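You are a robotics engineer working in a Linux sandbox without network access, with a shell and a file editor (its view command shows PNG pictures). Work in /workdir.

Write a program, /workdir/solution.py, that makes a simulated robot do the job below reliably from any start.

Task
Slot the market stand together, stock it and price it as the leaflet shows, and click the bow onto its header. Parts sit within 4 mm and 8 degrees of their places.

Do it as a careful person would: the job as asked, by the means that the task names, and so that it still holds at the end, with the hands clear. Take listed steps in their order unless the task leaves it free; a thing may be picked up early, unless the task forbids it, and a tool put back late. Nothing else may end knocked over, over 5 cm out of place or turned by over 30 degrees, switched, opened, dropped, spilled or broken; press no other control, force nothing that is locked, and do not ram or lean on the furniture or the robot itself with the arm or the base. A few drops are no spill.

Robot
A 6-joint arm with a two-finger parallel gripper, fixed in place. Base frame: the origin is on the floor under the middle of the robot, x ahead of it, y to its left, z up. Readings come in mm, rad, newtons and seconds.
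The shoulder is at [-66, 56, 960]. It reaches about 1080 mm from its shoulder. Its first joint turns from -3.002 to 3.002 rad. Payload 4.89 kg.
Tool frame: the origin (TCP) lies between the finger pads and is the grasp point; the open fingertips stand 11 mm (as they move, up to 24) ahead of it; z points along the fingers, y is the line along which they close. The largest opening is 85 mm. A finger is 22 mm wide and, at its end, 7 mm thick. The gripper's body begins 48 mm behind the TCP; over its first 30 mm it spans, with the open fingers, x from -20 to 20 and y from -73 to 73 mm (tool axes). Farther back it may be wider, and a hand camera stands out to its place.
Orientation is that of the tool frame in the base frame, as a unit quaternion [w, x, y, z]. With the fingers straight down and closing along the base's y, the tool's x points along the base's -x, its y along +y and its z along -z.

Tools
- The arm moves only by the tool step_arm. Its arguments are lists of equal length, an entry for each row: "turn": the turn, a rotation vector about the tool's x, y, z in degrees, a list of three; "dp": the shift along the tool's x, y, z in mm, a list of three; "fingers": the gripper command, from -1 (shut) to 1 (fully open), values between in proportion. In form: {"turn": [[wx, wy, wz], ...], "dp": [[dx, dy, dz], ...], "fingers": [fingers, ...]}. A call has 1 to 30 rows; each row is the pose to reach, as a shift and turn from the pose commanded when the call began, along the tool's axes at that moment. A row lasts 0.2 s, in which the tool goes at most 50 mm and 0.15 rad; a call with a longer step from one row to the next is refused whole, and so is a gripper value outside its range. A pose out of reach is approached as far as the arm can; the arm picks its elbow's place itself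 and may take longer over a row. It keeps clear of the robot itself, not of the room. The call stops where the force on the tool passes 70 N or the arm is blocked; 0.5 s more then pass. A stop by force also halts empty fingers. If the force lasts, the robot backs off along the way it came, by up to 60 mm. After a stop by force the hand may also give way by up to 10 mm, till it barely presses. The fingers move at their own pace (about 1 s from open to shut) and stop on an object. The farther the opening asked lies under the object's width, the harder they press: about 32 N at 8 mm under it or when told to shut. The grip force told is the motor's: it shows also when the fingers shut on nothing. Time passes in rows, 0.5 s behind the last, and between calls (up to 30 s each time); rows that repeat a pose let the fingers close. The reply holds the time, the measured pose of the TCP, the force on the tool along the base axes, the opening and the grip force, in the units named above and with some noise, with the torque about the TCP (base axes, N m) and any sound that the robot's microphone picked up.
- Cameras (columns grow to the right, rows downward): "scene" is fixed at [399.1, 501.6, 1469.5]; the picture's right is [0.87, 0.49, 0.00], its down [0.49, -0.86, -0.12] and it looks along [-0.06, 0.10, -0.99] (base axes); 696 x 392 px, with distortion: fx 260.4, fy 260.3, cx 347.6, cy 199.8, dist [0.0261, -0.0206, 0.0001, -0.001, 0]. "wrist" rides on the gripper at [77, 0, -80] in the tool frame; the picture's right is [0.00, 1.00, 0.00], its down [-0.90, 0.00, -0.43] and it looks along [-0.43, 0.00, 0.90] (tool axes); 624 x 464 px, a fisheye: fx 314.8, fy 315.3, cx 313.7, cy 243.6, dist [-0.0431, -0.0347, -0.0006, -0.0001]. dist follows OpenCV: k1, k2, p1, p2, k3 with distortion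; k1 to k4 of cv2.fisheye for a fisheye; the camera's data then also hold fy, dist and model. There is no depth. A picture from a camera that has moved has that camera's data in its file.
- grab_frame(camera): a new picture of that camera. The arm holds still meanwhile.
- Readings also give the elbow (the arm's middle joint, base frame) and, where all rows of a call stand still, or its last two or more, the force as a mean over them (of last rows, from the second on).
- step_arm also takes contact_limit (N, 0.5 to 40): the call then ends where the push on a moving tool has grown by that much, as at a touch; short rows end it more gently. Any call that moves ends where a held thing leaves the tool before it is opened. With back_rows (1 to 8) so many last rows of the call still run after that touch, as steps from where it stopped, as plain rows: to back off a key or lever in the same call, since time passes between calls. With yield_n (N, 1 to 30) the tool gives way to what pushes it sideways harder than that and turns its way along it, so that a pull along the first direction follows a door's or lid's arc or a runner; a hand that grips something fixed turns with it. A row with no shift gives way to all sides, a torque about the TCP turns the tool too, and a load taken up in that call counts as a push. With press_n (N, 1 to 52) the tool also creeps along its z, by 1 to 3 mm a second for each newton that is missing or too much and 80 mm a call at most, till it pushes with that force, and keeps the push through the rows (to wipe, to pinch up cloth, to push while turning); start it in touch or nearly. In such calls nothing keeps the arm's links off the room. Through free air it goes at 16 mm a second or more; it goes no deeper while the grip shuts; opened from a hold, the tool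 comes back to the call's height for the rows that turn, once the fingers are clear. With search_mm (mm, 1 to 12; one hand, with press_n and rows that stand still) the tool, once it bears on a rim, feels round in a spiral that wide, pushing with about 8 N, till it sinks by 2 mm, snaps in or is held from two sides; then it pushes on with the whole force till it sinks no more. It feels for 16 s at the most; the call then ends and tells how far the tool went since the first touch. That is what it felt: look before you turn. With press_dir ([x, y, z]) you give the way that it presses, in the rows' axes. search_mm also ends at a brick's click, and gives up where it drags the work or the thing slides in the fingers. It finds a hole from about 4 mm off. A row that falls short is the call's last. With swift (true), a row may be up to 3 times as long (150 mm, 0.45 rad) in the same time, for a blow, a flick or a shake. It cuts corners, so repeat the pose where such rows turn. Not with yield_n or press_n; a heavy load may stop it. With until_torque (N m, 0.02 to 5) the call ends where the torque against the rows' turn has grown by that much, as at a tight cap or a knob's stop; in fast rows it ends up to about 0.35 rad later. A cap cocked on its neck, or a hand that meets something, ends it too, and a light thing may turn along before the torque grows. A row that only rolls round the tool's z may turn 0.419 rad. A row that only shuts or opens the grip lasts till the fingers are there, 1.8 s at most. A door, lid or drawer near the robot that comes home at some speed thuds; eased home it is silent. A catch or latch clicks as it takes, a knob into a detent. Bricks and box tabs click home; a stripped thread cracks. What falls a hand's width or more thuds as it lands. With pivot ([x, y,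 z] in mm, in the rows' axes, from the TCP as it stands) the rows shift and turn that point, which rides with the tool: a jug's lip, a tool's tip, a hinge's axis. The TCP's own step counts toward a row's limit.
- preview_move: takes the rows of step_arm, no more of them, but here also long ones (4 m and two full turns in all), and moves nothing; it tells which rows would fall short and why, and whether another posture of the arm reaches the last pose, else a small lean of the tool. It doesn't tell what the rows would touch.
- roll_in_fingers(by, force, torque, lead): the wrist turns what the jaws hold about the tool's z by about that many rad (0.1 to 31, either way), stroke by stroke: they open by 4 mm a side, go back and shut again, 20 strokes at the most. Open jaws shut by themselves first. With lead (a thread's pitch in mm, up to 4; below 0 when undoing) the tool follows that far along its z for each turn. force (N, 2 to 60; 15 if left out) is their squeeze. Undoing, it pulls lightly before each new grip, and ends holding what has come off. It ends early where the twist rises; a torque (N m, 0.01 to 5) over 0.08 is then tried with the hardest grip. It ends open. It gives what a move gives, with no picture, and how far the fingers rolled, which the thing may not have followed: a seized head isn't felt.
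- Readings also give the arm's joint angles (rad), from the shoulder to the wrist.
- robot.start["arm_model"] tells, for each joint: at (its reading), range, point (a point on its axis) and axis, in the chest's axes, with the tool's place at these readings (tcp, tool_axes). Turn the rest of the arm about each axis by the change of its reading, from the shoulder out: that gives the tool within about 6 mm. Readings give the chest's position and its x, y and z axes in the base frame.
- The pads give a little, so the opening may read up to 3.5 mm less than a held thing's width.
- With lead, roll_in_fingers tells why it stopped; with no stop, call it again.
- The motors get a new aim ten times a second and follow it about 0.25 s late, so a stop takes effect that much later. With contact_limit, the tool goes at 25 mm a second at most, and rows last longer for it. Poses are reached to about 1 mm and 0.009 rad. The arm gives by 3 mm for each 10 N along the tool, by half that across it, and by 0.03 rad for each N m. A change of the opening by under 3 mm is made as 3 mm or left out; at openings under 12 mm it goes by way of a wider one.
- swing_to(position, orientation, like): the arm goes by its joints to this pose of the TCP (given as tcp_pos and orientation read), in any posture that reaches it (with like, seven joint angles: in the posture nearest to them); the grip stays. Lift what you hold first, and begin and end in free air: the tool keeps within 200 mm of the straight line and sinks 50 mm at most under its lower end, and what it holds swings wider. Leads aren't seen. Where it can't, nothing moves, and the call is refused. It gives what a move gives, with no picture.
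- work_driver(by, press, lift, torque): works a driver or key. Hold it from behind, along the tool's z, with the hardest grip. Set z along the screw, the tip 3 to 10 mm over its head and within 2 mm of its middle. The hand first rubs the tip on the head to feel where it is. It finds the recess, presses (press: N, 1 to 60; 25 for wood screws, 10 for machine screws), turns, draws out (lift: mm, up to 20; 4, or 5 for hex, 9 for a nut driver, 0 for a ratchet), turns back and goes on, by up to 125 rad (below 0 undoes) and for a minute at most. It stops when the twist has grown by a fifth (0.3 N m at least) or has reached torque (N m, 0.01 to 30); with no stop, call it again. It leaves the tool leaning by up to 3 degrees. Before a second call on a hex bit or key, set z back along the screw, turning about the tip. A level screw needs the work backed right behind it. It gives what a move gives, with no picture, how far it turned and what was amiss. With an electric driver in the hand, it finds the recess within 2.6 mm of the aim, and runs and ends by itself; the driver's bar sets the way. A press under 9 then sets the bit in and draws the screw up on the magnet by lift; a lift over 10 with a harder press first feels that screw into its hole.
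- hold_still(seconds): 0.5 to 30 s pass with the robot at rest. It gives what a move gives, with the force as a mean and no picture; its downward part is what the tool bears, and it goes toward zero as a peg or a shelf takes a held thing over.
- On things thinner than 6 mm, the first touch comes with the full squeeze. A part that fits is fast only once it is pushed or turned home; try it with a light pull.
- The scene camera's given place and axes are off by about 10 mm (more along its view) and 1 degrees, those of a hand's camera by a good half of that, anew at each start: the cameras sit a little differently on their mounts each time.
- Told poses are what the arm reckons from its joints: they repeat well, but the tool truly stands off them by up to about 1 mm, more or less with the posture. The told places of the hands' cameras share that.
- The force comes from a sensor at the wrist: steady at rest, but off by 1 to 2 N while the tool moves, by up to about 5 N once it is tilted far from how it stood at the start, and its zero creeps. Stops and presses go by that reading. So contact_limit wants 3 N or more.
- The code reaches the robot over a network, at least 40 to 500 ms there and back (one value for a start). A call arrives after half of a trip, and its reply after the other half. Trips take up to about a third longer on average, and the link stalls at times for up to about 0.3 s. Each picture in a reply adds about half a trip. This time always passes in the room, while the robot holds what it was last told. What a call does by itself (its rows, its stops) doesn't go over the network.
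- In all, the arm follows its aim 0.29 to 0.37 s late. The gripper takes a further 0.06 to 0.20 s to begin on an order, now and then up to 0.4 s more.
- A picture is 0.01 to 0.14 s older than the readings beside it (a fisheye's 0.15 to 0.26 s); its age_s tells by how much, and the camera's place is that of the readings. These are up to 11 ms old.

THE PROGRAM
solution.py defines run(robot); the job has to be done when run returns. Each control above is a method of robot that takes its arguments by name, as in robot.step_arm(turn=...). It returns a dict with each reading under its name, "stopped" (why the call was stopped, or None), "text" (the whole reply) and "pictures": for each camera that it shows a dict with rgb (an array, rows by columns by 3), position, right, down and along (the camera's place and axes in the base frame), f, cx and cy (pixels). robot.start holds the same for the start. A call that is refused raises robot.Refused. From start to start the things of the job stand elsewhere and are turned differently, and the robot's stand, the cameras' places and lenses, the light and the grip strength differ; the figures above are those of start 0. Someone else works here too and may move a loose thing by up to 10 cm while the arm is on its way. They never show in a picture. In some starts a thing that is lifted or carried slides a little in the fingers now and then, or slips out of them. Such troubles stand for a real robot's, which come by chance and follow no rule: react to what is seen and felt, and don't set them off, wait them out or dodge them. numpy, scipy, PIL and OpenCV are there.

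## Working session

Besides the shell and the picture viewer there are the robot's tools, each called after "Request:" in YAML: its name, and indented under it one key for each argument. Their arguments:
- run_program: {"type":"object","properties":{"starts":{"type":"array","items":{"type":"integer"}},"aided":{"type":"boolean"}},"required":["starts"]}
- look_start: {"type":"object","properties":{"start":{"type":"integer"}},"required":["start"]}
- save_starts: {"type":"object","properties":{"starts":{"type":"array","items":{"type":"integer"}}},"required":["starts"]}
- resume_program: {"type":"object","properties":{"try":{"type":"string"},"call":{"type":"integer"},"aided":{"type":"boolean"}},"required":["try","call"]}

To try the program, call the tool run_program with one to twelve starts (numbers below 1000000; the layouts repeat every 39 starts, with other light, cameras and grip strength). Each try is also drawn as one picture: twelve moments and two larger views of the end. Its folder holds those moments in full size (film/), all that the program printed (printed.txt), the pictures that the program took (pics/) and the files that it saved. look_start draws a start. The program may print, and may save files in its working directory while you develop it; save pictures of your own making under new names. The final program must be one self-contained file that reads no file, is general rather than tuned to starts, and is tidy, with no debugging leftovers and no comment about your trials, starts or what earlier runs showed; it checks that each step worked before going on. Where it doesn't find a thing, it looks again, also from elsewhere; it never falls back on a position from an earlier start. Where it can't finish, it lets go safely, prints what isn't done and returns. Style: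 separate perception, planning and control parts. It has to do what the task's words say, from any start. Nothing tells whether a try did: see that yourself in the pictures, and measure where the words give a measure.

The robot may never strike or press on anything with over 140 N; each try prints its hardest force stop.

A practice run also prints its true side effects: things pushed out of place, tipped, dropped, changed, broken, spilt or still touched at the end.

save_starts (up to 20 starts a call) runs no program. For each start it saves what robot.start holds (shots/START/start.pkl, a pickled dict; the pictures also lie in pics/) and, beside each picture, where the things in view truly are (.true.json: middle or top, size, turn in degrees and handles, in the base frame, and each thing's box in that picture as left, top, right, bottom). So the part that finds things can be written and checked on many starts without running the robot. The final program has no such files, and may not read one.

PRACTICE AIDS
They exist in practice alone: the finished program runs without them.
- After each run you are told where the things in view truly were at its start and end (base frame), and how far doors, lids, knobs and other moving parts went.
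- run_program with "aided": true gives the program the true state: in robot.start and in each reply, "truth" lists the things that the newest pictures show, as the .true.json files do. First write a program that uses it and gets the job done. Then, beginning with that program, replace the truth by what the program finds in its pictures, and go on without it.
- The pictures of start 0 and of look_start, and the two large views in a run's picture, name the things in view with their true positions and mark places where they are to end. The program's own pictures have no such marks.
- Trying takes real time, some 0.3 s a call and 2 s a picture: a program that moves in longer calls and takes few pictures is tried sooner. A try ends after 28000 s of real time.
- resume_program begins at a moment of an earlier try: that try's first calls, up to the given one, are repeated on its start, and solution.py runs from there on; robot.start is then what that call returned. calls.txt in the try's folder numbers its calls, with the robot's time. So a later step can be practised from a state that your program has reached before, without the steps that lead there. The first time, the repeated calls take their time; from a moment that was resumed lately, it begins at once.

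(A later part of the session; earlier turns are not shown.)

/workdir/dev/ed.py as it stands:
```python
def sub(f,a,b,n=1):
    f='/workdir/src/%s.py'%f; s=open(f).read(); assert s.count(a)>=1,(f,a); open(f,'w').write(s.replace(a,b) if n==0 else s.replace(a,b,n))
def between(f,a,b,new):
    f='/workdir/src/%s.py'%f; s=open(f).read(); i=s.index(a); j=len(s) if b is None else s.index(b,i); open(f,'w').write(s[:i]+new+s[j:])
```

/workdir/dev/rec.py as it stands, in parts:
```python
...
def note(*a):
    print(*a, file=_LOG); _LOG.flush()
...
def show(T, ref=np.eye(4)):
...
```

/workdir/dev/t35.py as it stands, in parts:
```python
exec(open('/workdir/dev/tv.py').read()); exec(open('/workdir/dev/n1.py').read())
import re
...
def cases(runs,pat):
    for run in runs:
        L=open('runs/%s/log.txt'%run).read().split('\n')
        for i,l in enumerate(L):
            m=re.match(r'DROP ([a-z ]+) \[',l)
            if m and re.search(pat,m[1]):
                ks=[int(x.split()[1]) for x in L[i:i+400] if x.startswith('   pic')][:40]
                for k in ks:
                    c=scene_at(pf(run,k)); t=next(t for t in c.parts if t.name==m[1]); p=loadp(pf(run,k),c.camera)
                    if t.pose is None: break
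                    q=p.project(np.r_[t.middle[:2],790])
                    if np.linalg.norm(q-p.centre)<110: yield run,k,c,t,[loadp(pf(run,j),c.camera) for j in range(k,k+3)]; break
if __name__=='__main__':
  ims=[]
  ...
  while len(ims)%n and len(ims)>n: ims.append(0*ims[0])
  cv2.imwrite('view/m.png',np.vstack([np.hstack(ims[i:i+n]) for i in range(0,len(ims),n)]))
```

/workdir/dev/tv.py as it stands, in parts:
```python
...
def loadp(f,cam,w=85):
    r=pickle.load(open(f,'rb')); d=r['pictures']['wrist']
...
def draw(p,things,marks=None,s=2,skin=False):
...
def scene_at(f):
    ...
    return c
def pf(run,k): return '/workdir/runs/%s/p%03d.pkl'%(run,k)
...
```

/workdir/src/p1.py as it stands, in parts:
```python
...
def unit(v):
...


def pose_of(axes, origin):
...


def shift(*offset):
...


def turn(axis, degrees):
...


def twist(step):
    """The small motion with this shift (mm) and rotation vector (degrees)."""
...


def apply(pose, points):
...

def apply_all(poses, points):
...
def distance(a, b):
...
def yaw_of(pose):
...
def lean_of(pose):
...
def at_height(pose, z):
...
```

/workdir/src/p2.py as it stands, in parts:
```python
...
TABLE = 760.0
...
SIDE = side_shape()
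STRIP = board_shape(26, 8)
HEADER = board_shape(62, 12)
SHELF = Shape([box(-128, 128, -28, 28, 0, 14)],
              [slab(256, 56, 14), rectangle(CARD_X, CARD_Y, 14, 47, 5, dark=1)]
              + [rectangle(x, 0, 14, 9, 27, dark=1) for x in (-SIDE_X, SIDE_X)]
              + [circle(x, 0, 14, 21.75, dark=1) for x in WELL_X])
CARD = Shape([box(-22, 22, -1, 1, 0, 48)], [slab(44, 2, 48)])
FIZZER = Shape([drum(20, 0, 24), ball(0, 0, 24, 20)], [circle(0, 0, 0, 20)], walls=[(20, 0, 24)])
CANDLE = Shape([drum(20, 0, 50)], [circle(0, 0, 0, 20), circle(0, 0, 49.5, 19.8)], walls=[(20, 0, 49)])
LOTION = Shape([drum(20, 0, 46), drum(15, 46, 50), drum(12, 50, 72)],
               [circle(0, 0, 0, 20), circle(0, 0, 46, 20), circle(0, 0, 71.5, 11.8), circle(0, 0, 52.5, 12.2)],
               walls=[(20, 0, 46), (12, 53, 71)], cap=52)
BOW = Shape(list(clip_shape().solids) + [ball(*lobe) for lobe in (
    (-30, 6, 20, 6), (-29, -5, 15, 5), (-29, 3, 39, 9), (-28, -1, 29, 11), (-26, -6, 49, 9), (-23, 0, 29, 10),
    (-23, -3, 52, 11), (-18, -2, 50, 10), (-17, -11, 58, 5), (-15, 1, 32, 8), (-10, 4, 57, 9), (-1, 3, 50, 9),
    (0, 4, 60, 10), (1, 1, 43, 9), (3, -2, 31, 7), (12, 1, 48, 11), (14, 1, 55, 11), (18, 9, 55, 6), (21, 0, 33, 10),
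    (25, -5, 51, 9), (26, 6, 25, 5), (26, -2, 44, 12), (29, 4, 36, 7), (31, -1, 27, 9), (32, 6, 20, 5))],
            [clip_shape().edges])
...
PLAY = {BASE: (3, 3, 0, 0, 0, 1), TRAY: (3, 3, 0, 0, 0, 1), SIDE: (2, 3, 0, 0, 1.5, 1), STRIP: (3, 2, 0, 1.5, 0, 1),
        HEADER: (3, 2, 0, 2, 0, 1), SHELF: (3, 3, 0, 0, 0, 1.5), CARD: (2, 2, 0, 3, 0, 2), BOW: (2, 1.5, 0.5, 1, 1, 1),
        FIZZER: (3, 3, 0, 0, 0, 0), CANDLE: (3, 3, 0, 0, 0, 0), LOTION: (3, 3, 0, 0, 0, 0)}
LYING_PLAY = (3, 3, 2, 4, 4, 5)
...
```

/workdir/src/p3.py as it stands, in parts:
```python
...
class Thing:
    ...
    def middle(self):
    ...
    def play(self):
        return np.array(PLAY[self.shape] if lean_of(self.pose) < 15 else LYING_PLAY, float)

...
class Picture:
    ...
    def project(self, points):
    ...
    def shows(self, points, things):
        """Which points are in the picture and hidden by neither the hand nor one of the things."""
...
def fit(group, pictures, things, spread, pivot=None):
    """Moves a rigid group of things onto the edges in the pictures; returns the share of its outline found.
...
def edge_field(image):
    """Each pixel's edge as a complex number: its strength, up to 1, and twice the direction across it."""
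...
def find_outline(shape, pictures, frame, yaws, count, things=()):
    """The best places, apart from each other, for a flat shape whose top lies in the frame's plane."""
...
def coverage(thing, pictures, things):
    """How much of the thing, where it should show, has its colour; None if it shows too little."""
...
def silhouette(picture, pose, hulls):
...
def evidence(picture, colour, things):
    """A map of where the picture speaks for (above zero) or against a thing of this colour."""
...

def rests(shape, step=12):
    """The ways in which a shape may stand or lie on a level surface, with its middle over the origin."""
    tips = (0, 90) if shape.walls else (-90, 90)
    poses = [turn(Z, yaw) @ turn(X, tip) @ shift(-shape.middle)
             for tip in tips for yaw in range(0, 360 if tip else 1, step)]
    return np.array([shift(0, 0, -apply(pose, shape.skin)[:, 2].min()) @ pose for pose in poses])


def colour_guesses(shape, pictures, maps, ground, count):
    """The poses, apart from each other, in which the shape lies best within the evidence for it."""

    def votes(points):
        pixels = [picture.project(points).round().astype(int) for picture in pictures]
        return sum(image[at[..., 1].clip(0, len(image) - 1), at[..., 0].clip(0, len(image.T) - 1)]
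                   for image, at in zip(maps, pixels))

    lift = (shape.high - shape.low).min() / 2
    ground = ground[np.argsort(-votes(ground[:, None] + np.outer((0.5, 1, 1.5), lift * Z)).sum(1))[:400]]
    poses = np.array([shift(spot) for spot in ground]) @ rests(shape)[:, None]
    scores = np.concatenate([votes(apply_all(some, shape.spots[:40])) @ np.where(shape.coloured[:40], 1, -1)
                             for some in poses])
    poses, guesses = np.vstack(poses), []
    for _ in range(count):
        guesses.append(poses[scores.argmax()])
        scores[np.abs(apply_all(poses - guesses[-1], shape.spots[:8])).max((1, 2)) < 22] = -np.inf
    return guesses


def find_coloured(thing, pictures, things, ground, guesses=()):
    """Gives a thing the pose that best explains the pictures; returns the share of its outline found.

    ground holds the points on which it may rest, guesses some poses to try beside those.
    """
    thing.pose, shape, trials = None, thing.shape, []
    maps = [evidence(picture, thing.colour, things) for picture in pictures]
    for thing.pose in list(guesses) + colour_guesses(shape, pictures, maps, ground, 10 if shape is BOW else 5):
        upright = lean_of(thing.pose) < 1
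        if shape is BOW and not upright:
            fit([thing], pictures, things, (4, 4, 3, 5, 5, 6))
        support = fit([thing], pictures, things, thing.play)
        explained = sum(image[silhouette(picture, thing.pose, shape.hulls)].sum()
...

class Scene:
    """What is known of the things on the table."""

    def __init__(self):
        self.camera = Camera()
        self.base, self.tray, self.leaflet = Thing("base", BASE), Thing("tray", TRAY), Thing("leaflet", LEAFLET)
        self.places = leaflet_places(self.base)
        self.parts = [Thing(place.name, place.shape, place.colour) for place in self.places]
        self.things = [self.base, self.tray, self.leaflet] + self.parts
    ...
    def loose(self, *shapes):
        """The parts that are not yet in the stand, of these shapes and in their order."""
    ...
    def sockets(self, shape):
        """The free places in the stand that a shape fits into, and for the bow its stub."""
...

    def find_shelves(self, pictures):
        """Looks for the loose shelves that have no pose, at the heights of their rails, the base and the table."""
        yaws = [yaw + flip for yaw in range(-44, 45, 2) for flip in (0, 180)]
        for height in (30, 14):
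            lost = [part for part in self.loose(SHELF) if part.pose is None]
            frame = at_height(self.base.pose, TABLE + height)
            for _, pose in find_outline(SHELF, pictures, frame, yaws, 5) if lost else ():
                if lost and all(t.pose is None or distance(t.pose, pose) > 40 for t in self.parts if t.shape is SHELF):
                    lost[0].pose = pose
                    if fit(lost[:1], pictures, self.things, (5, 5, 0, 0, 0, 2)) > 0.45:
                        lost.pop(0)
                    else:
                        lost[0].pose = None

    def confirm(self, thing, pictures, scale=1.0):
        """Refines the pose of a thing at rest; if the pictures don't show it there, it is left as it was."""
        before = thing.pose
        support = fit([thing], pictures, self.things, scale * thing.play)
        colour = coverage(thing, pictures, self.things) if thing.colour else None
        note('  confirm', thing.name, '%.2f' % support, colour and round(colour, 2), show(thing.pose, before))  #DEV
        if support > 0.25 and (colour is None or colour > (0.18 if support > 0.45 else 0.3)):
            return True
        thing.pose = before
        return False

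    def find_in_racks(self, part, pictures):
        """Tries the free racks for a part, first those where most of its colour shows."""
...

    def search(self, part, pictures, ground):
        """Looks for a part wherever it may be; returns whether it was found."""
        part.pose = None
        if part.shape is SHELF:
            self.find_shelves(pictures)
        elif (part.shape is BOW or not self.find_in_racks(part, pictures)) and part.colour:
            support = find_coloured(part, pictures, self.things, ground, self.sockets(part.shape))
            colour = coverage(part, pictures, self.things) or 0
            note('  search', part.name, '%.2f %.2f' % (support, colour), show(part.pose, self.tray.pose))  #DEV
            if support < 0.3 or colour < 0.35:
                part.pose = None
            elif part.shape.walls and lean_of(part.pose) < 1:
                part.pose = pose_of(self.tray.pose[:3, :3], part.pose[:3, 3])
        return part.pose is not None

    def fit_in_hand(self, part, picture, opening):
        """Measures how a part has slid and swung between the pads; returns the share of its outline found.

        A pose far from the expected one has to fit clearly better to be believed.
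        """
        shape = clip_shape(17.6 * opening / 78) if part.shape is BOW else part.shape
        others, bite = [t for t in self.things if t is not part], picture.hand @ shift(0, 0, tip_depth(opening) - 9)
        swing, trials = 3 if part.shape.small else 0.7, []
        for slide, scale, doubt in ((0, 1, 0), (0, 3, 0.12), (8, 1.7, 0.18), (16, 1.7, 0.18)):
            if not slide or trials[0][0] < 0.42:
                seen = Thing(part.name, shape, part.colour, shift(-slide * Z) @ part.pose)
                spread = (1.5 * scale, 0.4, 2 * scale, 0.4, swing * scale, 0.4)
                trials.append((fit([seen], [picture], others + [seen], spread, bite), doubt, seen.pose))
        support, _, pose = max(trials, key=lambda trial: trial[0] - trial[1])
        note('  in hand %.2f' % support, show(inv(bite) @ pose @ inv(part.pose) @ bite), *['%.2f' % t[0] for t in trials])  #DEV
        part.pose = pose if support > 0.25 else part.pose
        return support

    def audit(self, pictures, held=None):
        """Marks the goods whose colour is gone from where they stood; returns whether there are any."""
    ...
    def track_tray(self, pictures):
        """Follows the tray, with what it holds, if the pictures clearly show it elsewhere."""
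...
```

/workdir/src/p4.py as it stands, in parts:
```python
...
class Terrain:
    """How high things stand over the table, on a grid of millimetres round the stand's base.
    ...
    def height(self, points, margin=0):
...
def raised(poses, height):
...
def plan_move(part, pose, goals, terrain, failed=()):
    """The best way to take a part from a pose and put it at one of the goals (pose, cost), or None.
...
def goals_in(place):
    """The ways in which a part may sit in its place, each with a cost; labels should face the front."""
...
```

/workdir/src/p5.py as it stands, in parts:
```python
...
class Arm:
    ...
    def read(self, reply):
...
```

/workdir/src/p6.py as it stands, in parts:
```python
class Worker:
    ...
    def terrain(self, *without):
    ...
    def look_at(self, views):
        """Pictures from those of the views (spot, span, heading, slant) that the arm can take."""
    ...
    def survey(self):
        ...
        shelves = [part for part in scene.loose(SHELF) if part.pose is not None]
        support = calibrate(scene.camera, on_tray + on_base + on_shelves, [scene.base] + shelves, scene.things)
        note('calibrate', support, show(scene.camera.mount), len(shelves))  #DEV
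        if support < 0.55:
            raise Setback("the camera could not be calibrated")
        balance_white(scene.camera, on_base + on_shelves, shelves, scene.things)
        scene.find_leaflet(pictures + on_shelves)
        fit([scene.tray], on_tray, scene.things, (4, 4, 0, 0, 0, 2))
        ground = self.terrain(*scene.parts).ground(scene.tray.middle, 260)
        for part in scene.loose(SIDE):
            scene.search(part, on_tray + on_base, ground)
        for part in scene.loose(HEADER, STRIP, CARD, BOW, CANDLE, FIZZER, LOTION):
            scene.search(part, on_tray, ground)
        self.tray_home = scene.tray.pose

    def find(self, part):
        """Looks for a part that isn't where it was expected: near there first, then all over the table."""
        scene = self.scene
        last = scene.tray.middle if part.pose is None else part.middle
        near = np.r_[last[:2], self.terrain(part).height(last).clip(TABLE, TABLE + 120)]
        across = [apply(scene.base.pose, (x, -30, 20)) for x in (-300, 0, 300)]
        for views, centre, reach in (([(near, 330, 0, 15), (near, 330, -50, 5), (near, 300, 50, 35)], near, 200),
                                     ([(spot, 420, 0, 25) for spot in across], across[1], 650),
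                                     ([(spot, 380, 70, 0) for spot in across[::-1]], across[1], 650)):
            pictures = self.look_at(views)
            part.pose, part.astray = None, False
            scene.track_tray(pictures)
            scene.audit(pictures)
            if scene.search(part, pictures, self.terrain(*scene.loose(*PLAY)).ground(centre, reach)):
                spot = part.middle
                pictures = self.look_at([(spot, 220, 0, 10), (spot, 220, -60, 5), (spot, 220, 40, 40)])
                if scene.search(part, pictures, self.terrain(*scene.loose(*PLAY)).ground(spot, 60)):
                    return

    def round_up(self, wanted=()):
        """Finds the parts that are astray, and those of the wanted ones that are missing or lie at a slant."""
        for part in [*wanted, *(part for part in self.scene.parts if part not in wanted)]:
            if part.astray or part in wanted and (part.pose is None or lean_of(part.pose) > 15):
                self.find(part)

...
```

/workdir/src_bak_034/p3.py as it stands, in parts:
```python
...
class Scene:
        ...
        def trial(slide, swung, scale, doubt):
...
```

```bash
cd /workdir; cp -r src src_bak_039; cat > /tmp/e1.py <<'EOF'
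exec(open('/workdir/dev/ed.py').read())
s=open('src/p3.py').read()
a=s.index('def rests(shape'); b=s.index('class Scene:')
new='''def rests(shape, step=12):
    """The ways in which a shape may stand or lie on a level surface, with its middle over the origin."""
    tips = (0,) if shape is SHELF else (0, 90) if shape.walls else (-90, 90)
    poses = [turn(Z, yaw) @ turn(Y if shape is SIDE else X, tip) @ shift(-shape.middle)
             for tip in tips for yaw in range(0, 1 if shape.walls and not tip else 360, step)]
    return np.array([shift(0, 0, -apply(pose, shape.skin)[:, 2].min()) @ pose for pose in poses])


def lookup(pictures, maps, points):
    """The sum of what the pictures' maps hold at these points."""
    pixels = [picture.project(points).round().astype(int) for picture in pictures]
    return sum(image[at[..., 1].clip(0, len(image) - 1), at[..., 0].clip(0, len(image.T) - 1)]
               for image, at in zip(maps, pixels))


def distinct(shape, poses, scores, count, gap):
    """The best poses that differ from each other."""
    scores, chosen = scores.copy(), []
    for _ in range(count):
        chosen.append(poses[scores.argmax()])
        scores[np.abs(apply_all(poses - chosen[-1], shape.spots[:8])).max((1, 2)) < gap] = -np.inf
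    return np.array(chosen)


def jolts(shape, spreads):
    """Motions in a shape's frame about its middle, each axis moving its ends by so much."""
    half = shape.high - shape.middle
    scale = np.r_[1, 1, 1, np.degrees(1 / np.hypot(np.roll(half, 1), np.roll(half, 2)))]
    return shift(shape.middle) @ twist(spreads * scale) @ shift(-shape.middle)


def climb(shape, poses, score, spreads):
    """Improves each of the poses by random steps of these spreads."""
    random = np.random.default_rng(0)
    for spread in spreads:
        trials = poses[:, None] @ jolts(shape, np.vstack([np.zeros(6), spread * random.standard_normal((11, 6))]))
        poses = trials[np.arange(len(poses)), score(trials).argmax(1)]
    return poses


def colour_guesses(shape, pictures, maps, ground, count):
    """The level poses, apart from each other, in which the shape lies best within the evidence for it."""
    lift = (shape.high - shape.low).min() / 2
    ground = ground[np.argsort(-lookup(pictures, maps, ground[:, None] + np.outer((0.5, 1, 1.5), lift * Z)).sum(1))[:400]]
    poses = np.array([shift(spot) for spot in ground]) @ rests(shape)[:, None]
    scores = [lookup(pictures, maps, apply_all(some, shape.spots[:40])) @ np.where(shape.coloured[:40], 1, -1)
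              for some in poses]
    return distinct(shape, np.vstack(poses), np.concatenate(scores), count, 22)


def landings(shape, last, terrain, count=4000):
    """Poses in which a shape that fell from a pose might come to rest on the terrain."""
    random = np.random.default_rng(0)
    attitudes = np.array([shift(-shape.middle), *rests(shape, 360)])
    poses = (shift(apply(last, shape.middle)) @ turn(Z, yaw_of(last))
             @ twist(random.standard_normal((count, 6)) * (45, 35, 0, 0, 0, 18)) @ random.choice(attitudes, count))

    def resting(trials):
        return raised(trials, terrain.lift(trials, shape.spots, 0))

    return resting(climb(shape, poses, lambda trials: -resting(trials)[..., 2, :] @ np.r_[shape.middle, 1],
                         np.outer((25, 15, 10, 6), (0, 0, 0, 1, 1, 1))))


def edge_guesses(shape, pictures, maps, poses):
    """Climbs from many rough poses to the few in which the shape lies best on edges and within its colour."""
    samples = shape.edges[::1 + len(shape.edges) // 90]

    def votes(trials):
        total = lookup(pictures, maps, apply_all(trials, shape.spots[:30])).mean(-1) / 3 if maps else 0
        for picture, field in zip(pictures, fields):
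            points = apply_all(trials, samples[:, :3])
            along = unit(picture.project(apply_all(trials, samples[:, :3] + samples[:, 3:6])) - picture.project(points))
            total -= ((along @ (1, -1j)) ** 2 * lookup([picture], [field], points)).real.mean(-1)
        return total

    for blur, count, gap, spreads in ((3, 250, 8, (8, 6, 5, 4, 3)), (1.5, 80, 6, (4, 3, 3, 2, 2, 1.5, 1.5, 1))):
        fields = [ndimage.gaussian_filter(edge_field(picture.image), blur) for picture in pictures]
        poses = climb(shape, distinct(shape, poses, votes(poses), count, gap), votes, spreads)
    return distinct(shape, poses, votes(poses), 10, 8)


def find_anywhere(thing, pictures, things, terrain, ground, guesses, slanted):
    """Gives a thing the pose that best explains the pictures; returns the share of its outline found.

    ground holds the points on which it may rest, guesses some poses to try beside those.
    If it may lie slanted, the search goes on from the best of them and from where the thing was last.
    """
    last, thing.pose, shape, trials = thing.pose, None, thing.shape, [(0, 0, None)]
    maps = [evidence(picture, thing.colour, things) for picture in pictures if thing.colour]
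    alike = [other.middle for other in things if other.shape is shape and other.pose is not None]

    def attempt(poses, spread=None):
        for thing.pose in poses:
            support = fit([thing], pictures, things, thing.play if spread is None else spread)
            explained = sum(image[silhouette(picture, thing.pose, shape.hulls)].sum()
                            for picture, image in zip(pictures, maps)) if maps else 1
            if all(np.linalg.norm(middle - thing.middle) > 9 for middle in alike):
                trials.append((support * explained * (1.2 if lean_of(thing.pose) < 0.1 else 1), support, thing.pose))
        trials.sort(key=lambda trial: -trial[0])

    if maps:
        guesses = [*guesses, *colour_guesses(shape, pictures, maps, ground, 10 if shape is BOW else 5)]
    attempt(guesses)
    if slanted and shape.small:
        random = np.random.default_rng(0)
        for tip in (12, 9, 6, 4):
            attempt([pose @ jolts(shape, random.standard_normal(6) * (2, 2, 2, tip, tip, tip))
                     for *_, pose in trials[:3] * 3 if pose is not None], (4, 4, 4, 6, 6, 6))
    elif slanted and (last is not None or guesses):
        rough = guesses if last is None else [last, *guesses, *landings(shape, last, terrain)]
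        attempt(edge_guesses(shape, pictures, maps, np.array(rough)), (4, 4, 4, 5, 3, 2))
    _, support, thing.pose = trials[0]
    return support


'''
open('src/p3.py','w').write(s[:a]+new+s[b:])
between('p3','    def search(self, part','    def fit_in_hand','''    def search(self, part, pictures, terrain, centre, reach, slanted=True):
        """Looks for a part within reach of a centre, in whatever way it lies; returns whether it was found."""
        last, part.pose = part.pose, None
        if part.shape is not BOW and self.find_in_racks(part, pictures):
            return True
        guesses = self.sockets(part.shape) + ([] if last is None else [last])
        if part.shape is SHELF:
            guesses += self.shelf_guesses(pictures)
        part.pose = last
        support = find_anywhere(part, pictures, self.things, terrain, terrain.ground(centre, reach), guesses, slanted)
        colour = support and part.colour and coverage(part, pictures, self.things) or 0
        note('  search', part.name, '%.2f %.2f' % (support, colour), support and show(part.pose, self.tray.pose))  #DEV
        if support < 0.3 or colour < 0.35 if part.colour else support < 0.55:
            part.pose = None
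        elif part.shape.walls and lean_of(part.pose) < 0.1:
            part.pose = pose_of(self.tray.pose[:3, :3], part.pose[:3, 3])
        return part.pose is not None

''')
between('p3','    def find_shelves(self','    def confirm','''    def shelf_guesses(self, pictures):
        """Where the pictures suggest a level shelf, at the heights of the shelves' rails, the base and the table."""
        yaws = [yaw + flip for yaw in range(-44, 45, 2) for flip in (0, 180)]
        return [pose for height in (30, 14)
                for _, pose in find_outline(SHELF, pictures, at_height(self.base.pose, TABLE + height), yaws, 5)]

    def find_shelves(self, pictures):
        """Looks for the shelves that have no pose yet."""
        lost = [part for part in self.loose(SHELF) if part.pose is None]
        for pose in self.shelf_guesses(pictures) if lost else ():
            if lost and all(t.pose is None or distance(t.pose, pose) > 40 for t in self.loose(SHELF)):
                lost[0].pose = pose
                if fit(lost[:1], pictures, self.things, (5, 5, 0, 0, 0, 2)) > 0.45:
                    lost.pop(0)
                else:
                    lost[0].pose = None

''')
sub('p3',"PLAY[self.shape] if lean_of(self.pose) < 15 else LYING_PLAY","PLAY[self.shape] if lean_of(self.pose) < 4 else LYING_PLAY")
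sub('p6','''        ground = self.terrain(*scene.parts).ground(scene.tray.middle, 260)
        for part in scene.loose(SIDE):
            scene.search(part, on_tray + on_base, ground)
        for part in scene.loose(HEADER, STRIP, CARD, BOW, CANDLE, FIZZER, LOTION):
            scene.search(part, on_tray, ground)
''','''        terrain = self.terrain(*scene.parts)
        for part in scene.loose(SIDE, HEADER, STRIP, CARD, BOW, CANDLE, FIZZER, LOTION):
            scene.search(part, on_tray + on_base * (part.shape is SIDE), terrain, scene.tray.middle, 260, slanted=False)
''')
between('p6','''            part.pose, part.astray = None, False''','    def round_up','''            last, part.pose, part.astray = part.pose, None, False
            scene.track_tray(pictures)
            scene.audit(pictures)
            part.pose, terrain = last, self.terrain(*scene.loose(*([part.shape] if part.shape.small else [])), part)
            if scene.search(part, pictures, terrain, centre, reach):
                spot, span = part.middle, 220 if part.shape.small else 300
                pictures = self.look_at([(spot, span, 0, 10), (spot, span, -60, 5), (spot, span, 40, 40)])
                if scene.search(part, pictures, terrain, spot, 60):
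                    return

''')
EOF
python /tmp/e1.py; cat dev/ed.py; grep -n "def find(self" -A24 src/p6.py
```

```text
def sub(f,a,b,n=1):
    f='/workdir/src/%s.py'%f; s=open(f).read(); assert s.count(a)>=1,(f,a); open(f,'w').write(s.replace(a,b) if n==0 else s.replace(a,b,n))
def between(f,a,b,new):
    f='/workdir/src/%s.py'%f; s=open(f).read(); i=s.index(a); j=len(s) if b is None else s.index(b,i); open(f,'w').write(s[:i]+new+s[j:])
131:    def find(self, part):
132-        """Looks for a part that isn't where it was expected: near there first, then all over the table."""
133-        scene = self.scene
134-        last = scene.tray.middle if part.pose is None else part.middle
135-        near = np.r_[last[:2], self.terrain(part).height(last).clip(TABLE, TABLE + 120)]
136-        across = [apply(scene.base.pose, (x, -30, 20)) for x in (-300, 0, 300)]
137-        for views, centre, reach in (([(near, 330, 0, 15), (near, 330, -50, 5), (near, 300, 50, 35)], near, 200),
138-                                     ([(spot, 420, 0, 25) for spot in across], across[1], 650),
139-                                     ([(spot, 380, 70, 0) for spot in across[::-1]], across[1], 650)):
140-            pictures = self.look_at(views)
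141-            last, part.pose, part.astray = part.pose, None, False
142-            scene.track_tray(pictures)
143-            scene.audit(pictures)
144-            part.pose, terrain = last, self.terrain(*scene.loose(*([part.shape] if part.shape.small else [])), part)
145-            if scene.search(part, pictures, terrain, centre, reach):
146-                spot, span = part.middle, 220 if part.shape.small else 300
147-                pictures = self.look_at([(spot, span, 0, 10), (spot, span, -60, 5), (spot, span, 40, 40)])
148-                if scene.search(part, pictures, terrain, spot, 60):
149-                    return
150-
151-    def round_up(self, wanted=()):
152-        """Finds the parts that are astray, and those of the wanted ones that are missing or lie at a slant."""
153-        for part in [*wanted, *(part for part in self.scene.parts if part not in wanted)]:
154-            if part.astray or part in wanted and (part.pose is None or lean_of(part.pose) > 15):
155-                self.find(part)
```

```bash
cd /workdir; cat > /tmp/e2.py <<'EOF'
exec(open('/workdir/dev/ed.py').read())
between('p6','''    def find(self, part):''','    def round_up','''    def find(self, part):
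        """Looks for a part that isn't where it was expected: near there first, then all over the table."""
        scene, last = self.scene, part.pose
        near = scene.tray.middle if last is None else part.middle
        near[2] = self.terrain(part).height(near).clip(TABLE, TABLE + 120)
        across = [apply(scene.base.pose, (x, -30, 20)) for x in (-300, 0, 300)]
        for views, centre, reach in (([(near, 330, 0, 15), (near, 330, -50, 5), (near, 300, 50, 35)], near, 200),
                                     ([(spot, 420, 0, 25) for spot in across], across[1], 650),
                                     ([(spot, 380, 70, 0) for spot in across[::-1]], across[1], 650)):
            pictures = self.look_at(views)
            part.pose, part.astray = None, False
            scene.track_tray(pictures)
            scene.audit(pictures)
            terrain = self.terrain(*(other for other in scene.loose(*PLAY) if other.shape.small))
            if scene.search(part, pictures, terrain, centre, reach, last):
                spot, span, found = part.middle, 220 if part.shape.small else 300, part.pose
                pictures = self.look_at([(spot, span, 0, 10), (spot, span, -60, 5), (spot, span, 40, 40)])
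                if scene.search(part, pictures, terrain, spot, 60, found):
                    return

''')
sub('p6',"260, slanted=False)","260)")
sub('p3','''centre, reach, slanted=True):
        """Looks for a part within reach of a centre, in whatever way it lies; returns whether it was found."""
        last, part.pose = part.pose, None
''','''centre, reach, last=None):
        """Looks for a part within reach of a centre, and at any slant if it fell from a pose; returns whether it shows."""
''')
sub('p3','''        part.pose = last
        support = find_anywhere(part, pictures, self.things, terrain, terrain.ground(centre, reach), guesses, slanted)''',
'''        support = find_anywhere(part, pictures, self.things, terrain, terrain.ground(centre, reach), guesses, last)''')
sub('p3','guesses = self.sockets(part.shape) + ([] if last is None else [last])','guesses = self.sockets(part.shape)')
sub('p3','ground, guesses, slanted):','ground, guesses, last):')
sub('p3','''    If it may lie slanted, the search goes on from the best of them and from where the thing was last.
''','''    If it fell from a last pose, it may lie at any slant, and the search goes on from the best of them.
''')
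sub('p3','last, thing.pose, shape, trials = thing.pose, None, thing.shape, [(0, 0, None)]','thing.pose, shape, trials = None, thing.shape, [(0, 0, None)]')
between('p3','''    attempt(guesses)
''','''    _, support, thing.pose = trials[0]''','''    attempt(guesses)
    if last is not None and shape.small:
        random = np.random.default_rng(0)
        attempt([last], (4, 4, 4, 6, 6, 6))
        for tip in (12, 9, 6, 4):
            attempt([pose @ jolts(shape, random.standard_normal(6) * (2, 2, 2, tip, tip, tip))
                     for *_, pose in trials[:3] * 3 if pose is not None], (4, 4, 4, 6, 6, 6))
    elif last is not None:
        rough = np.array([last, *guesses, *landings(shape, last, terrain)])
        attempt([last, *edge_guesses(shape, pictures, maps, rough)], (4, 4, 4, 5, 3, 2))
''')
EOF
python /tmp/e2.py; cat > dev/t36.py <<'EOF'
# redo searches: python dev/t36.py drop|search PATTERN RUN...   -> view/m.png
exec(open('/workdir/dev/tv.py').read())
import re
notes=[]
note=lambda *a:notes.append(a)
def cases(mode,runs,pat):
    for run in runs:
        L=open('runs/%s/log.txt'%run).read().split('\n')
        for i,l in enumerate(L):
            if mode=='drop':
                m=re.match(r'DROP ([a-z ]+) \[',l)
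                if m and re.search(pat,m[1]):
                    ks=[int(x.split()[1]) for x in L[i:i+400] if x.startswith('   pic')][:40]
                    for k in ks:
                        c=scene_at(pf(run,k)); t=next(t for t in c.parts if t.name==m[1]); p=loadp(pf(run,k),c.camera)
                        if t.pose is None: break
                        q=p.project(np.r_[t.middle[:2],790])
                        if np.linalg.norm(q-p.centre)<110: yield run,k,c,t,[loadp(pf(run,j),c.camera) for j in range(k,k+3)],''; break
            else:
                m=re.match(r'  search ([a-z ]+) (\d\.\d+ \d\.\d+)',l)
                if m and re.search(pat,m[1]) and any(x.startswith('FILL') for x in L[:i]):
                    k=[int(x.split()[1]) for x in L[:i] if x.startswith('   pic')][-1]
                    c=scene_at(pf(run,k)); t=next(t for t in c.parts if t.name==m[1])
                    if t.pose is None: continue
                    P=[loadp(pf(run,j),c.camera) for j in range(k-2,k+1)]
                    if mode=='close' and np.linalg.norm(P[0].pose[:3,3]-t.middle)>270: continue
                    yield run,k-2,c,t,P,m[2]
if __name__=='__main__':
  ims=[]
  for run,k,c,t,P,old in cases(sys.argv[1],sys.argv[3:],sys.argv[2]):
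    t0=time.time(); last=t.pose; near=t.middle; t.pose=None; T=Terrain(c.base,c.tray,[x for x in c.things if not (x.shape.small and x in c.loose(*PLAY))])
    near[2]=T.height(near).clip(TABLE,TABLE+120)
    ok=c.search(t,P,T,near,60 if sys.argv[1]=='close' else 200,last)
    o=''
    if ok and os.environ.get('PLAN'):
        pl=next(p for p in c.places if p.part is None and p.shape is t.shape and p.colour==t.colour)
        plan=plan_move(t,t.pose,goals_in(pl),Terrain(c.base,c.tray,[x for x in c.things if x is not t])); o='plan %s'%(plan and round(plan.cost,1))
    print(run,k,t.name,'old',old,'new',notes[-1][2],ok and 'lean %.0f'%lean_of(t.pose),ok and show(t.pose,last if old else c.base.pose).replace('  ',' '),o,'%.1fs'%(time.time()-t0),flush=True)
    if t.shape.small:
        q=P[0].project(t.middle if ok else near); x,y=(np.array([624,464])-q).astype(int)*2; im=np.pad(draw(P[0],c.things,[t],2),((150,150),(150,150),(0,0)))[y:y+300,x:x+300].copy()
    else: im=draw(P[0],c.things,[t],.62)[:,43:343].copy()
    cv2.putText(im,'%s:%d'%(run[-4:],k),(5,18),0,.6,(255,0,0),2); ims.append(cv2.resize(im,(300,290)))
  n=5
  while len(ims)%n and len(ims)>n: ims.append(0*ims[0])
  cv2.imwrite('view/m.png',np.vstack([np.hstack(ims[i:i+n]) for i in range(0,len(ims),n)]))
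EOF
ls runs | tr '\n' ' '; PLAN=1 python dev/t36.py drop 'shelf' $(cd runs; ls -d 039_*)
```

```text
002_start1 004_start16 005_start16 006_start16 007_start16 008_start16 009_start16 010_start16 011_start16 012_start16 013_start16 014_start16 015_start16 016_start16 017_start16 018_start16 019_start16 020_start16 021_start16 022_start133 022_start172 022_start211 022_start250 022_start55 022_start94 023_start10 023_start19 023_start22 023_start26 023_start27 023_start28 023_start29 023_start3 023_start31 023_start34 023_start38 023_start9 024_start16 025_start1016 026_start1016 027_start1016 028_start1017 028_start1029 029_start1056 029_start1068 030_start1056 031_start1056 032_start1056 033_start1056 034_start1201 034_start1220 034_start1270 034_start1315 034_start1351 034_start1401 034_start1442 034_start1452 034_start1502 034_start1551 035_start1502 036_start1201 036_start1351 036_start1502 036_start1551 037_start1351 038_start2340 038_start2380 038_start2422 038_start2462 038_start2502 038_start2542 038_start2582 038_start2623 038_start2664 038_start2704 038_start2744 038_start2785 039_start3017 039_start3058 039_start3100 039_start3141 039_start3183 039_start3224 039_start3017 71 middle shelf old  new 0.91 0.00 lean 5 [-317.75  91.19  8.18] [-5.31 0.27 0.53] plan 48.2 8.2s
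039_start3017 83 front shelf old  new 0.78 0.00 lean 28 [-113.6  -76.71  59.58] [23.3 15.39 7.27] plan 2.0 7.3s
039_start3017 107 back shelf old  new 0.68 0.00 lean 0 [-288.93  35.32  16. ] [ 0.  0.  -1.91] plan 0.2 7.2s
039_start3058 40 front shelf old  new 0.88 0.00 lean 18 [-156.4  -76.34  46.82] [ 0.14 -17.79  0.58] plan 0.3 7.0s
039_start3058 56 back shelf old  new 0.85 0.00 lean 4 [-305.31  95.76  2.84] [ 3.27 -1.85 -0.64] plan 46.6 8.9s
039_start3058 76 middle shelf old  new 0.90 0.00 lean 0 [-267.97  26.51  16. ] [ 0.  0.  -1.67] plan 0.2 6.6s
039_start3100 39 front shelf old  new 0.75 0.00 lean 0 [-261.11 -90.77  16. ] [0.  0.  1.39] plan 0.8 6.9s
039_start3100 57 middle shelf old  new 0.83 0.00 lean 18 [-226.41 -30.97  47.84] [ 1.42 -17.67 -9.56] plan 0.3 6.4s
039_start3100 72 back shelf old  new 0.71 0.00 lean 0 [-249.77  -8.91  16. ] [0.  0.  5.79] plan 0.3 6.0s
039_start3141 40 front shelf old  new 0.88 0.00 lean 0 [ 0.19 -64.35 48.64] [ 0.06 0.  -0.02] plan 0.4 6.5s
039_start3141 52 back shelf old  new 0.87 0.00 lean 0 [-16.98 -61.78 62.91] [-0.15 -0.  -0.18] plan 0.4 6.6s
039_start3141 64 middle shelf old  new 0.86 0.00 lean 21 [-201.09 -40.49  54.88] [ 0.79 -21.19 -5.14] plan 0.4 6.8s
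039_start3183 43 middle shelf old  new 0.52 0.00 False False  6.3s
039_start3183 55 front shelf old  new 0.85 0.00 lean 6 [-271.63 -44.65  14.79] [ 1.26 5.7 -5.49] plan 0.2 7.1s
039_start3183 96 back shelf old  new 0.83 0.00 lean 0 [ 21.6 -66.83 16. ] [ 0.  0.  -0.19] plan 2.5 8.3s
039_start3224 40 middle shelf old  new 0.56 0.00 lean 0 [-363.19  74.5   0. ] [0.  0.  1.16] plan 8.0 10.4s
039_start3224 88 back shelf old  new 0.85 0.00 lean 19 [-207.04 -24.7  51.61] [ 2.29 -19.24 -12.9 ] plan 0.4 6.5s
```

View /workdir/view/m.png

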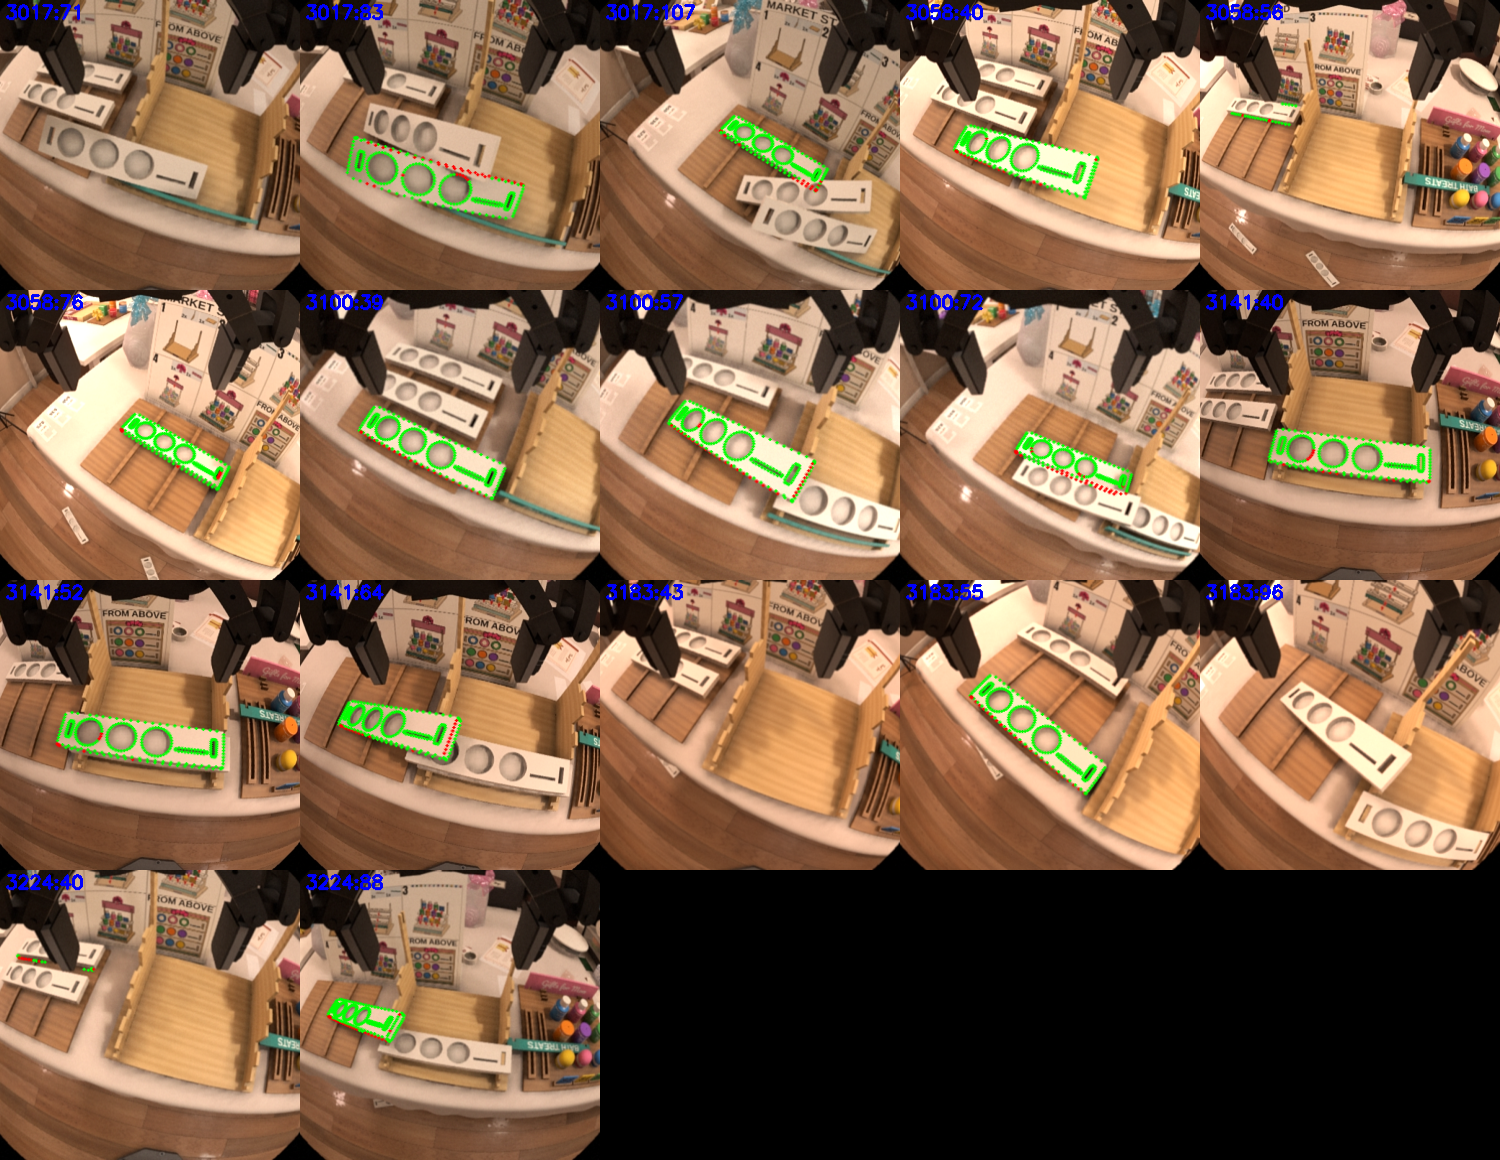

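```bash
cd /workdir; cat > /tmp/e3.py <<'EOF'
exec(open('/workdir/dev/ed.py').read())
between('p3','''    alike = [other.middle''','''        trials.sort(key''','''    others = [other for other in things if other is not thing]

    def attempt(poses, spread=None):
        for thing.pose in poses:
            support = fit([thing], pictures, things, thing.play if spread is None else spread)
            if maps:
                explained = sum(image[silhouette(picture, thing.pose, shape.hulls)].sum()
                                for picture, image in zip(pictures, maps))
            else:
                explained = max(picture.shows(apply(thing.pose, shape.spots), others).mean() for picture in pictures) > 0.6
            upright = lean_of(thing.pose) < 0.1 and shape.small
            trials.append((support * explained * (1.2 if upright else 1), support, thing.pose))
''')
EOF
python /tmp/e3.py; PLAN=1 python dev/t36.py drop 'shelf' 039_start3017 039_start3058 039_start3100 039_start3183 039_start3224 | cut -c5-140;  PLAN=1 python dev/t36.py drop 'strip|header' $(cd runs; ls -d 039_* 038_* 034_*)
```

```text
start3017 71 middle shelf old  new 0.83 0.00 lean 27 [-114.23 -76.44  59.69] [21.89 15.04 4.24] plan 1.5 6.9s
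start3017 83 front shelf old  new 0.78 0.00 lean 28 [-113.6  -76.71  59.58] [23.3 15.39 7.27] plan 2.0 6.9s
start3017 107 back shelf old  new 0.70 0.00 lean 25 [-182.45 -38.98  61.03] [ 2.94 -24.65 16.22] plan 0.6 6.8s
start3058 40 front shelf old  new 0.88 0.00 lean 18 [-156.4  -76.34  46.82] [ 0.14 -17.79  0.58] plan 0.3 6.5s
start3058 56 back shelf old  new 0.49 0.00 False False  6.2s
start3058 76 middle shelf old  new 0.90 0.00 lean 1 [-268.27  27.06  15.35] [ 0.82 -0.16 -1.75] plan 0.2 6.4s
start3100 39 front shelf old  new 0.85 0.00 lean 1 [-260.85 -91.07  17.59] [ 0.11 -0.64 1.27] plan 0.8 7.0s
start3100 57 middle shelf old  new 0.83 0.00 lean 18 [-226.41 -30.97  47.84] [ 1.42 -17.67 -9.56] plan 0.3 6.5s
start3100 72 back shelf old  new 0.80 0.00 lean 14 [-220.01 -71.43  39.15] [ -0.59 -14.37  2.82] plan 0.3 6.6s
start3183 43 middle shelf old  new 0.29 0.00 False False  6.4s
start3183 55 front shelf old  new 0.85 0.00 lean 6 [-271.63 -44.65  14.79] [ 1.26 5.7 -5.49] plan 0.2 6.8s
start3183 96 back shelf old  new 0.83 0.00 lean 21 [-210.15  31.04  52.14] [ -2.8 -20.87 -17.36] plan 0.3 6.2s
start3224 40 middle shelf old  new 0.26 0.00 False False  6.3s
start3224 88 back shelf old  new 0.85 0.00 lean 19 [-207.04 -24.7  51.61] [ 2.29 -19.24 -12.9 ] plan 0.4 6.3s
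038_start2623 113 header old  new 0.74 0.89 lean 44 [295.8 191.73 12.18] [44.04 0.58 1.99] plan 4.7 3.9s
039_start3017 47 name strip old  new 0.64 lean 0 [307.74 143.81  8. ] [-0.42 0.  -1.28] plan 8.9 9.6s
039_start3017 56 name strip old  new 0.68 lean 0 [307.68 143.44  8. ] [-0.46 0.  -1.25] plan 8.9 9.0s
039_start3058 25 name strip old  new 0.78 0.85 lean 87 [249.44 -3.97 19.87] [  7.21 -123.04 128.91] plan None 3.4s
039_start3100 25 name strip old  new 0.64 lean 0 [317.1 151.57  8. ] [-0.35 0.  -1.41] plan 8.9 4.9s
039_start3141 25 name strip old  new 0.78 0.84 lean 88 [295.89 50.99 19.33] [88.22 2.42 -3.03] plan None 3.3s
039_start3183 28 name strip old  new 0.70 0.80 lean 88 [303.58 39.27 17.64] [88.39 -3.31 -7.64] plan None 3.3s
039_start3224 25 name strip old  new 0.70 0.81 lean 90 [252.59  5.3  21.19] [89.32 6.42 -0.68] plan None 3.4s
```

View /workdir/view/m.png

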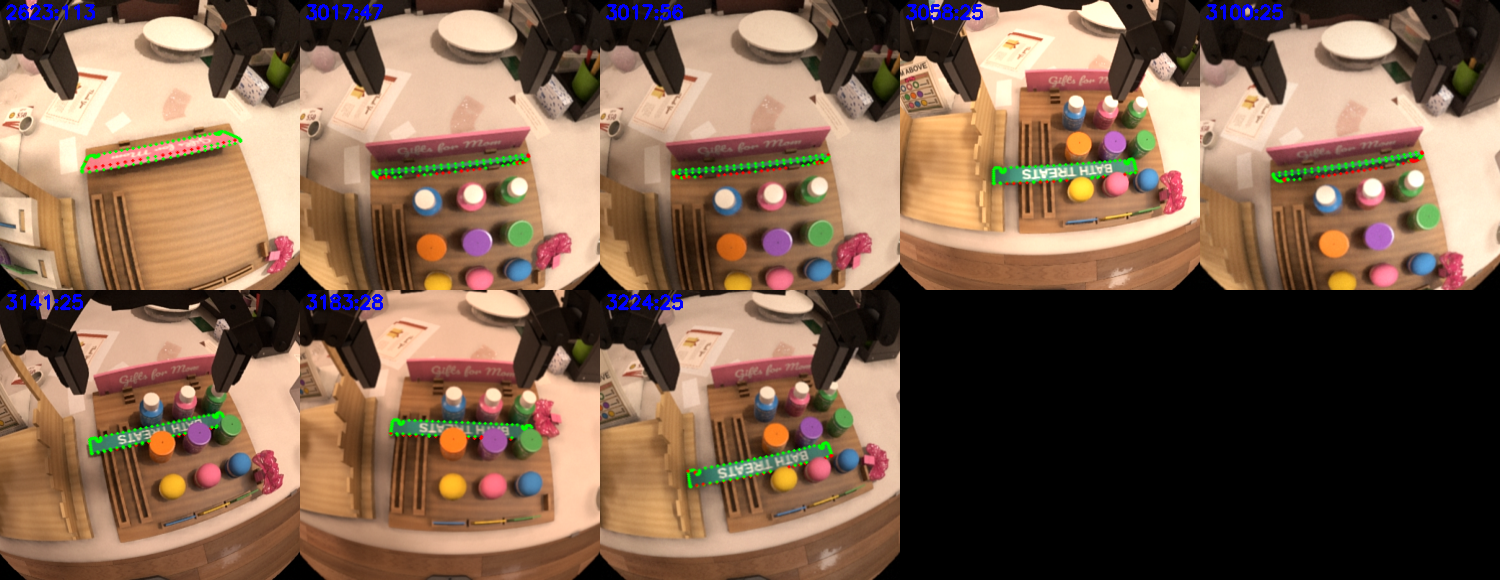

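```bash
cd /workdir; python dev/t36.py close 'bow' $(cd runs; ls -d 038_*) | cut -c10-150
```

```text
2340 117 bow old 0.40 0.96 new 0.43 0.96 lean 71 [1.12 4.56 1.16] [  7.44  26.38 -177.72]  4.8s
2340 127 bow old 0.40 0.97 new 0.46 0.97 lean 70 [1.2 5.01 0.85] [ -7.51 -28.11 177.62]  4.9s
2380 110 bow old 0.40 0.96 new 0.51 0.96 lean 112 [ 0.45 15.38 -2.22] [  2.04  23.26 -176.66]  4.8s
2380 120 bow old 0.38 0.93 new 0.54 0.98 lean 109 [-1.27 10.09 -2.49] [ 7.51 0.49 -2.23]  4.8s
2380 130 bow old 0.52 0.98 new 0.55 0.97 lean 74 [-0.06 -4.57 1.04] [-8.55 0.07 0.89]  4.9s
2744 110 bow old 0.49 0.97 new 0.50 0.98 lean 80 [ 0.62 -0.62 -0.09] [-3.87 0.22 1.59]  4.8s
```

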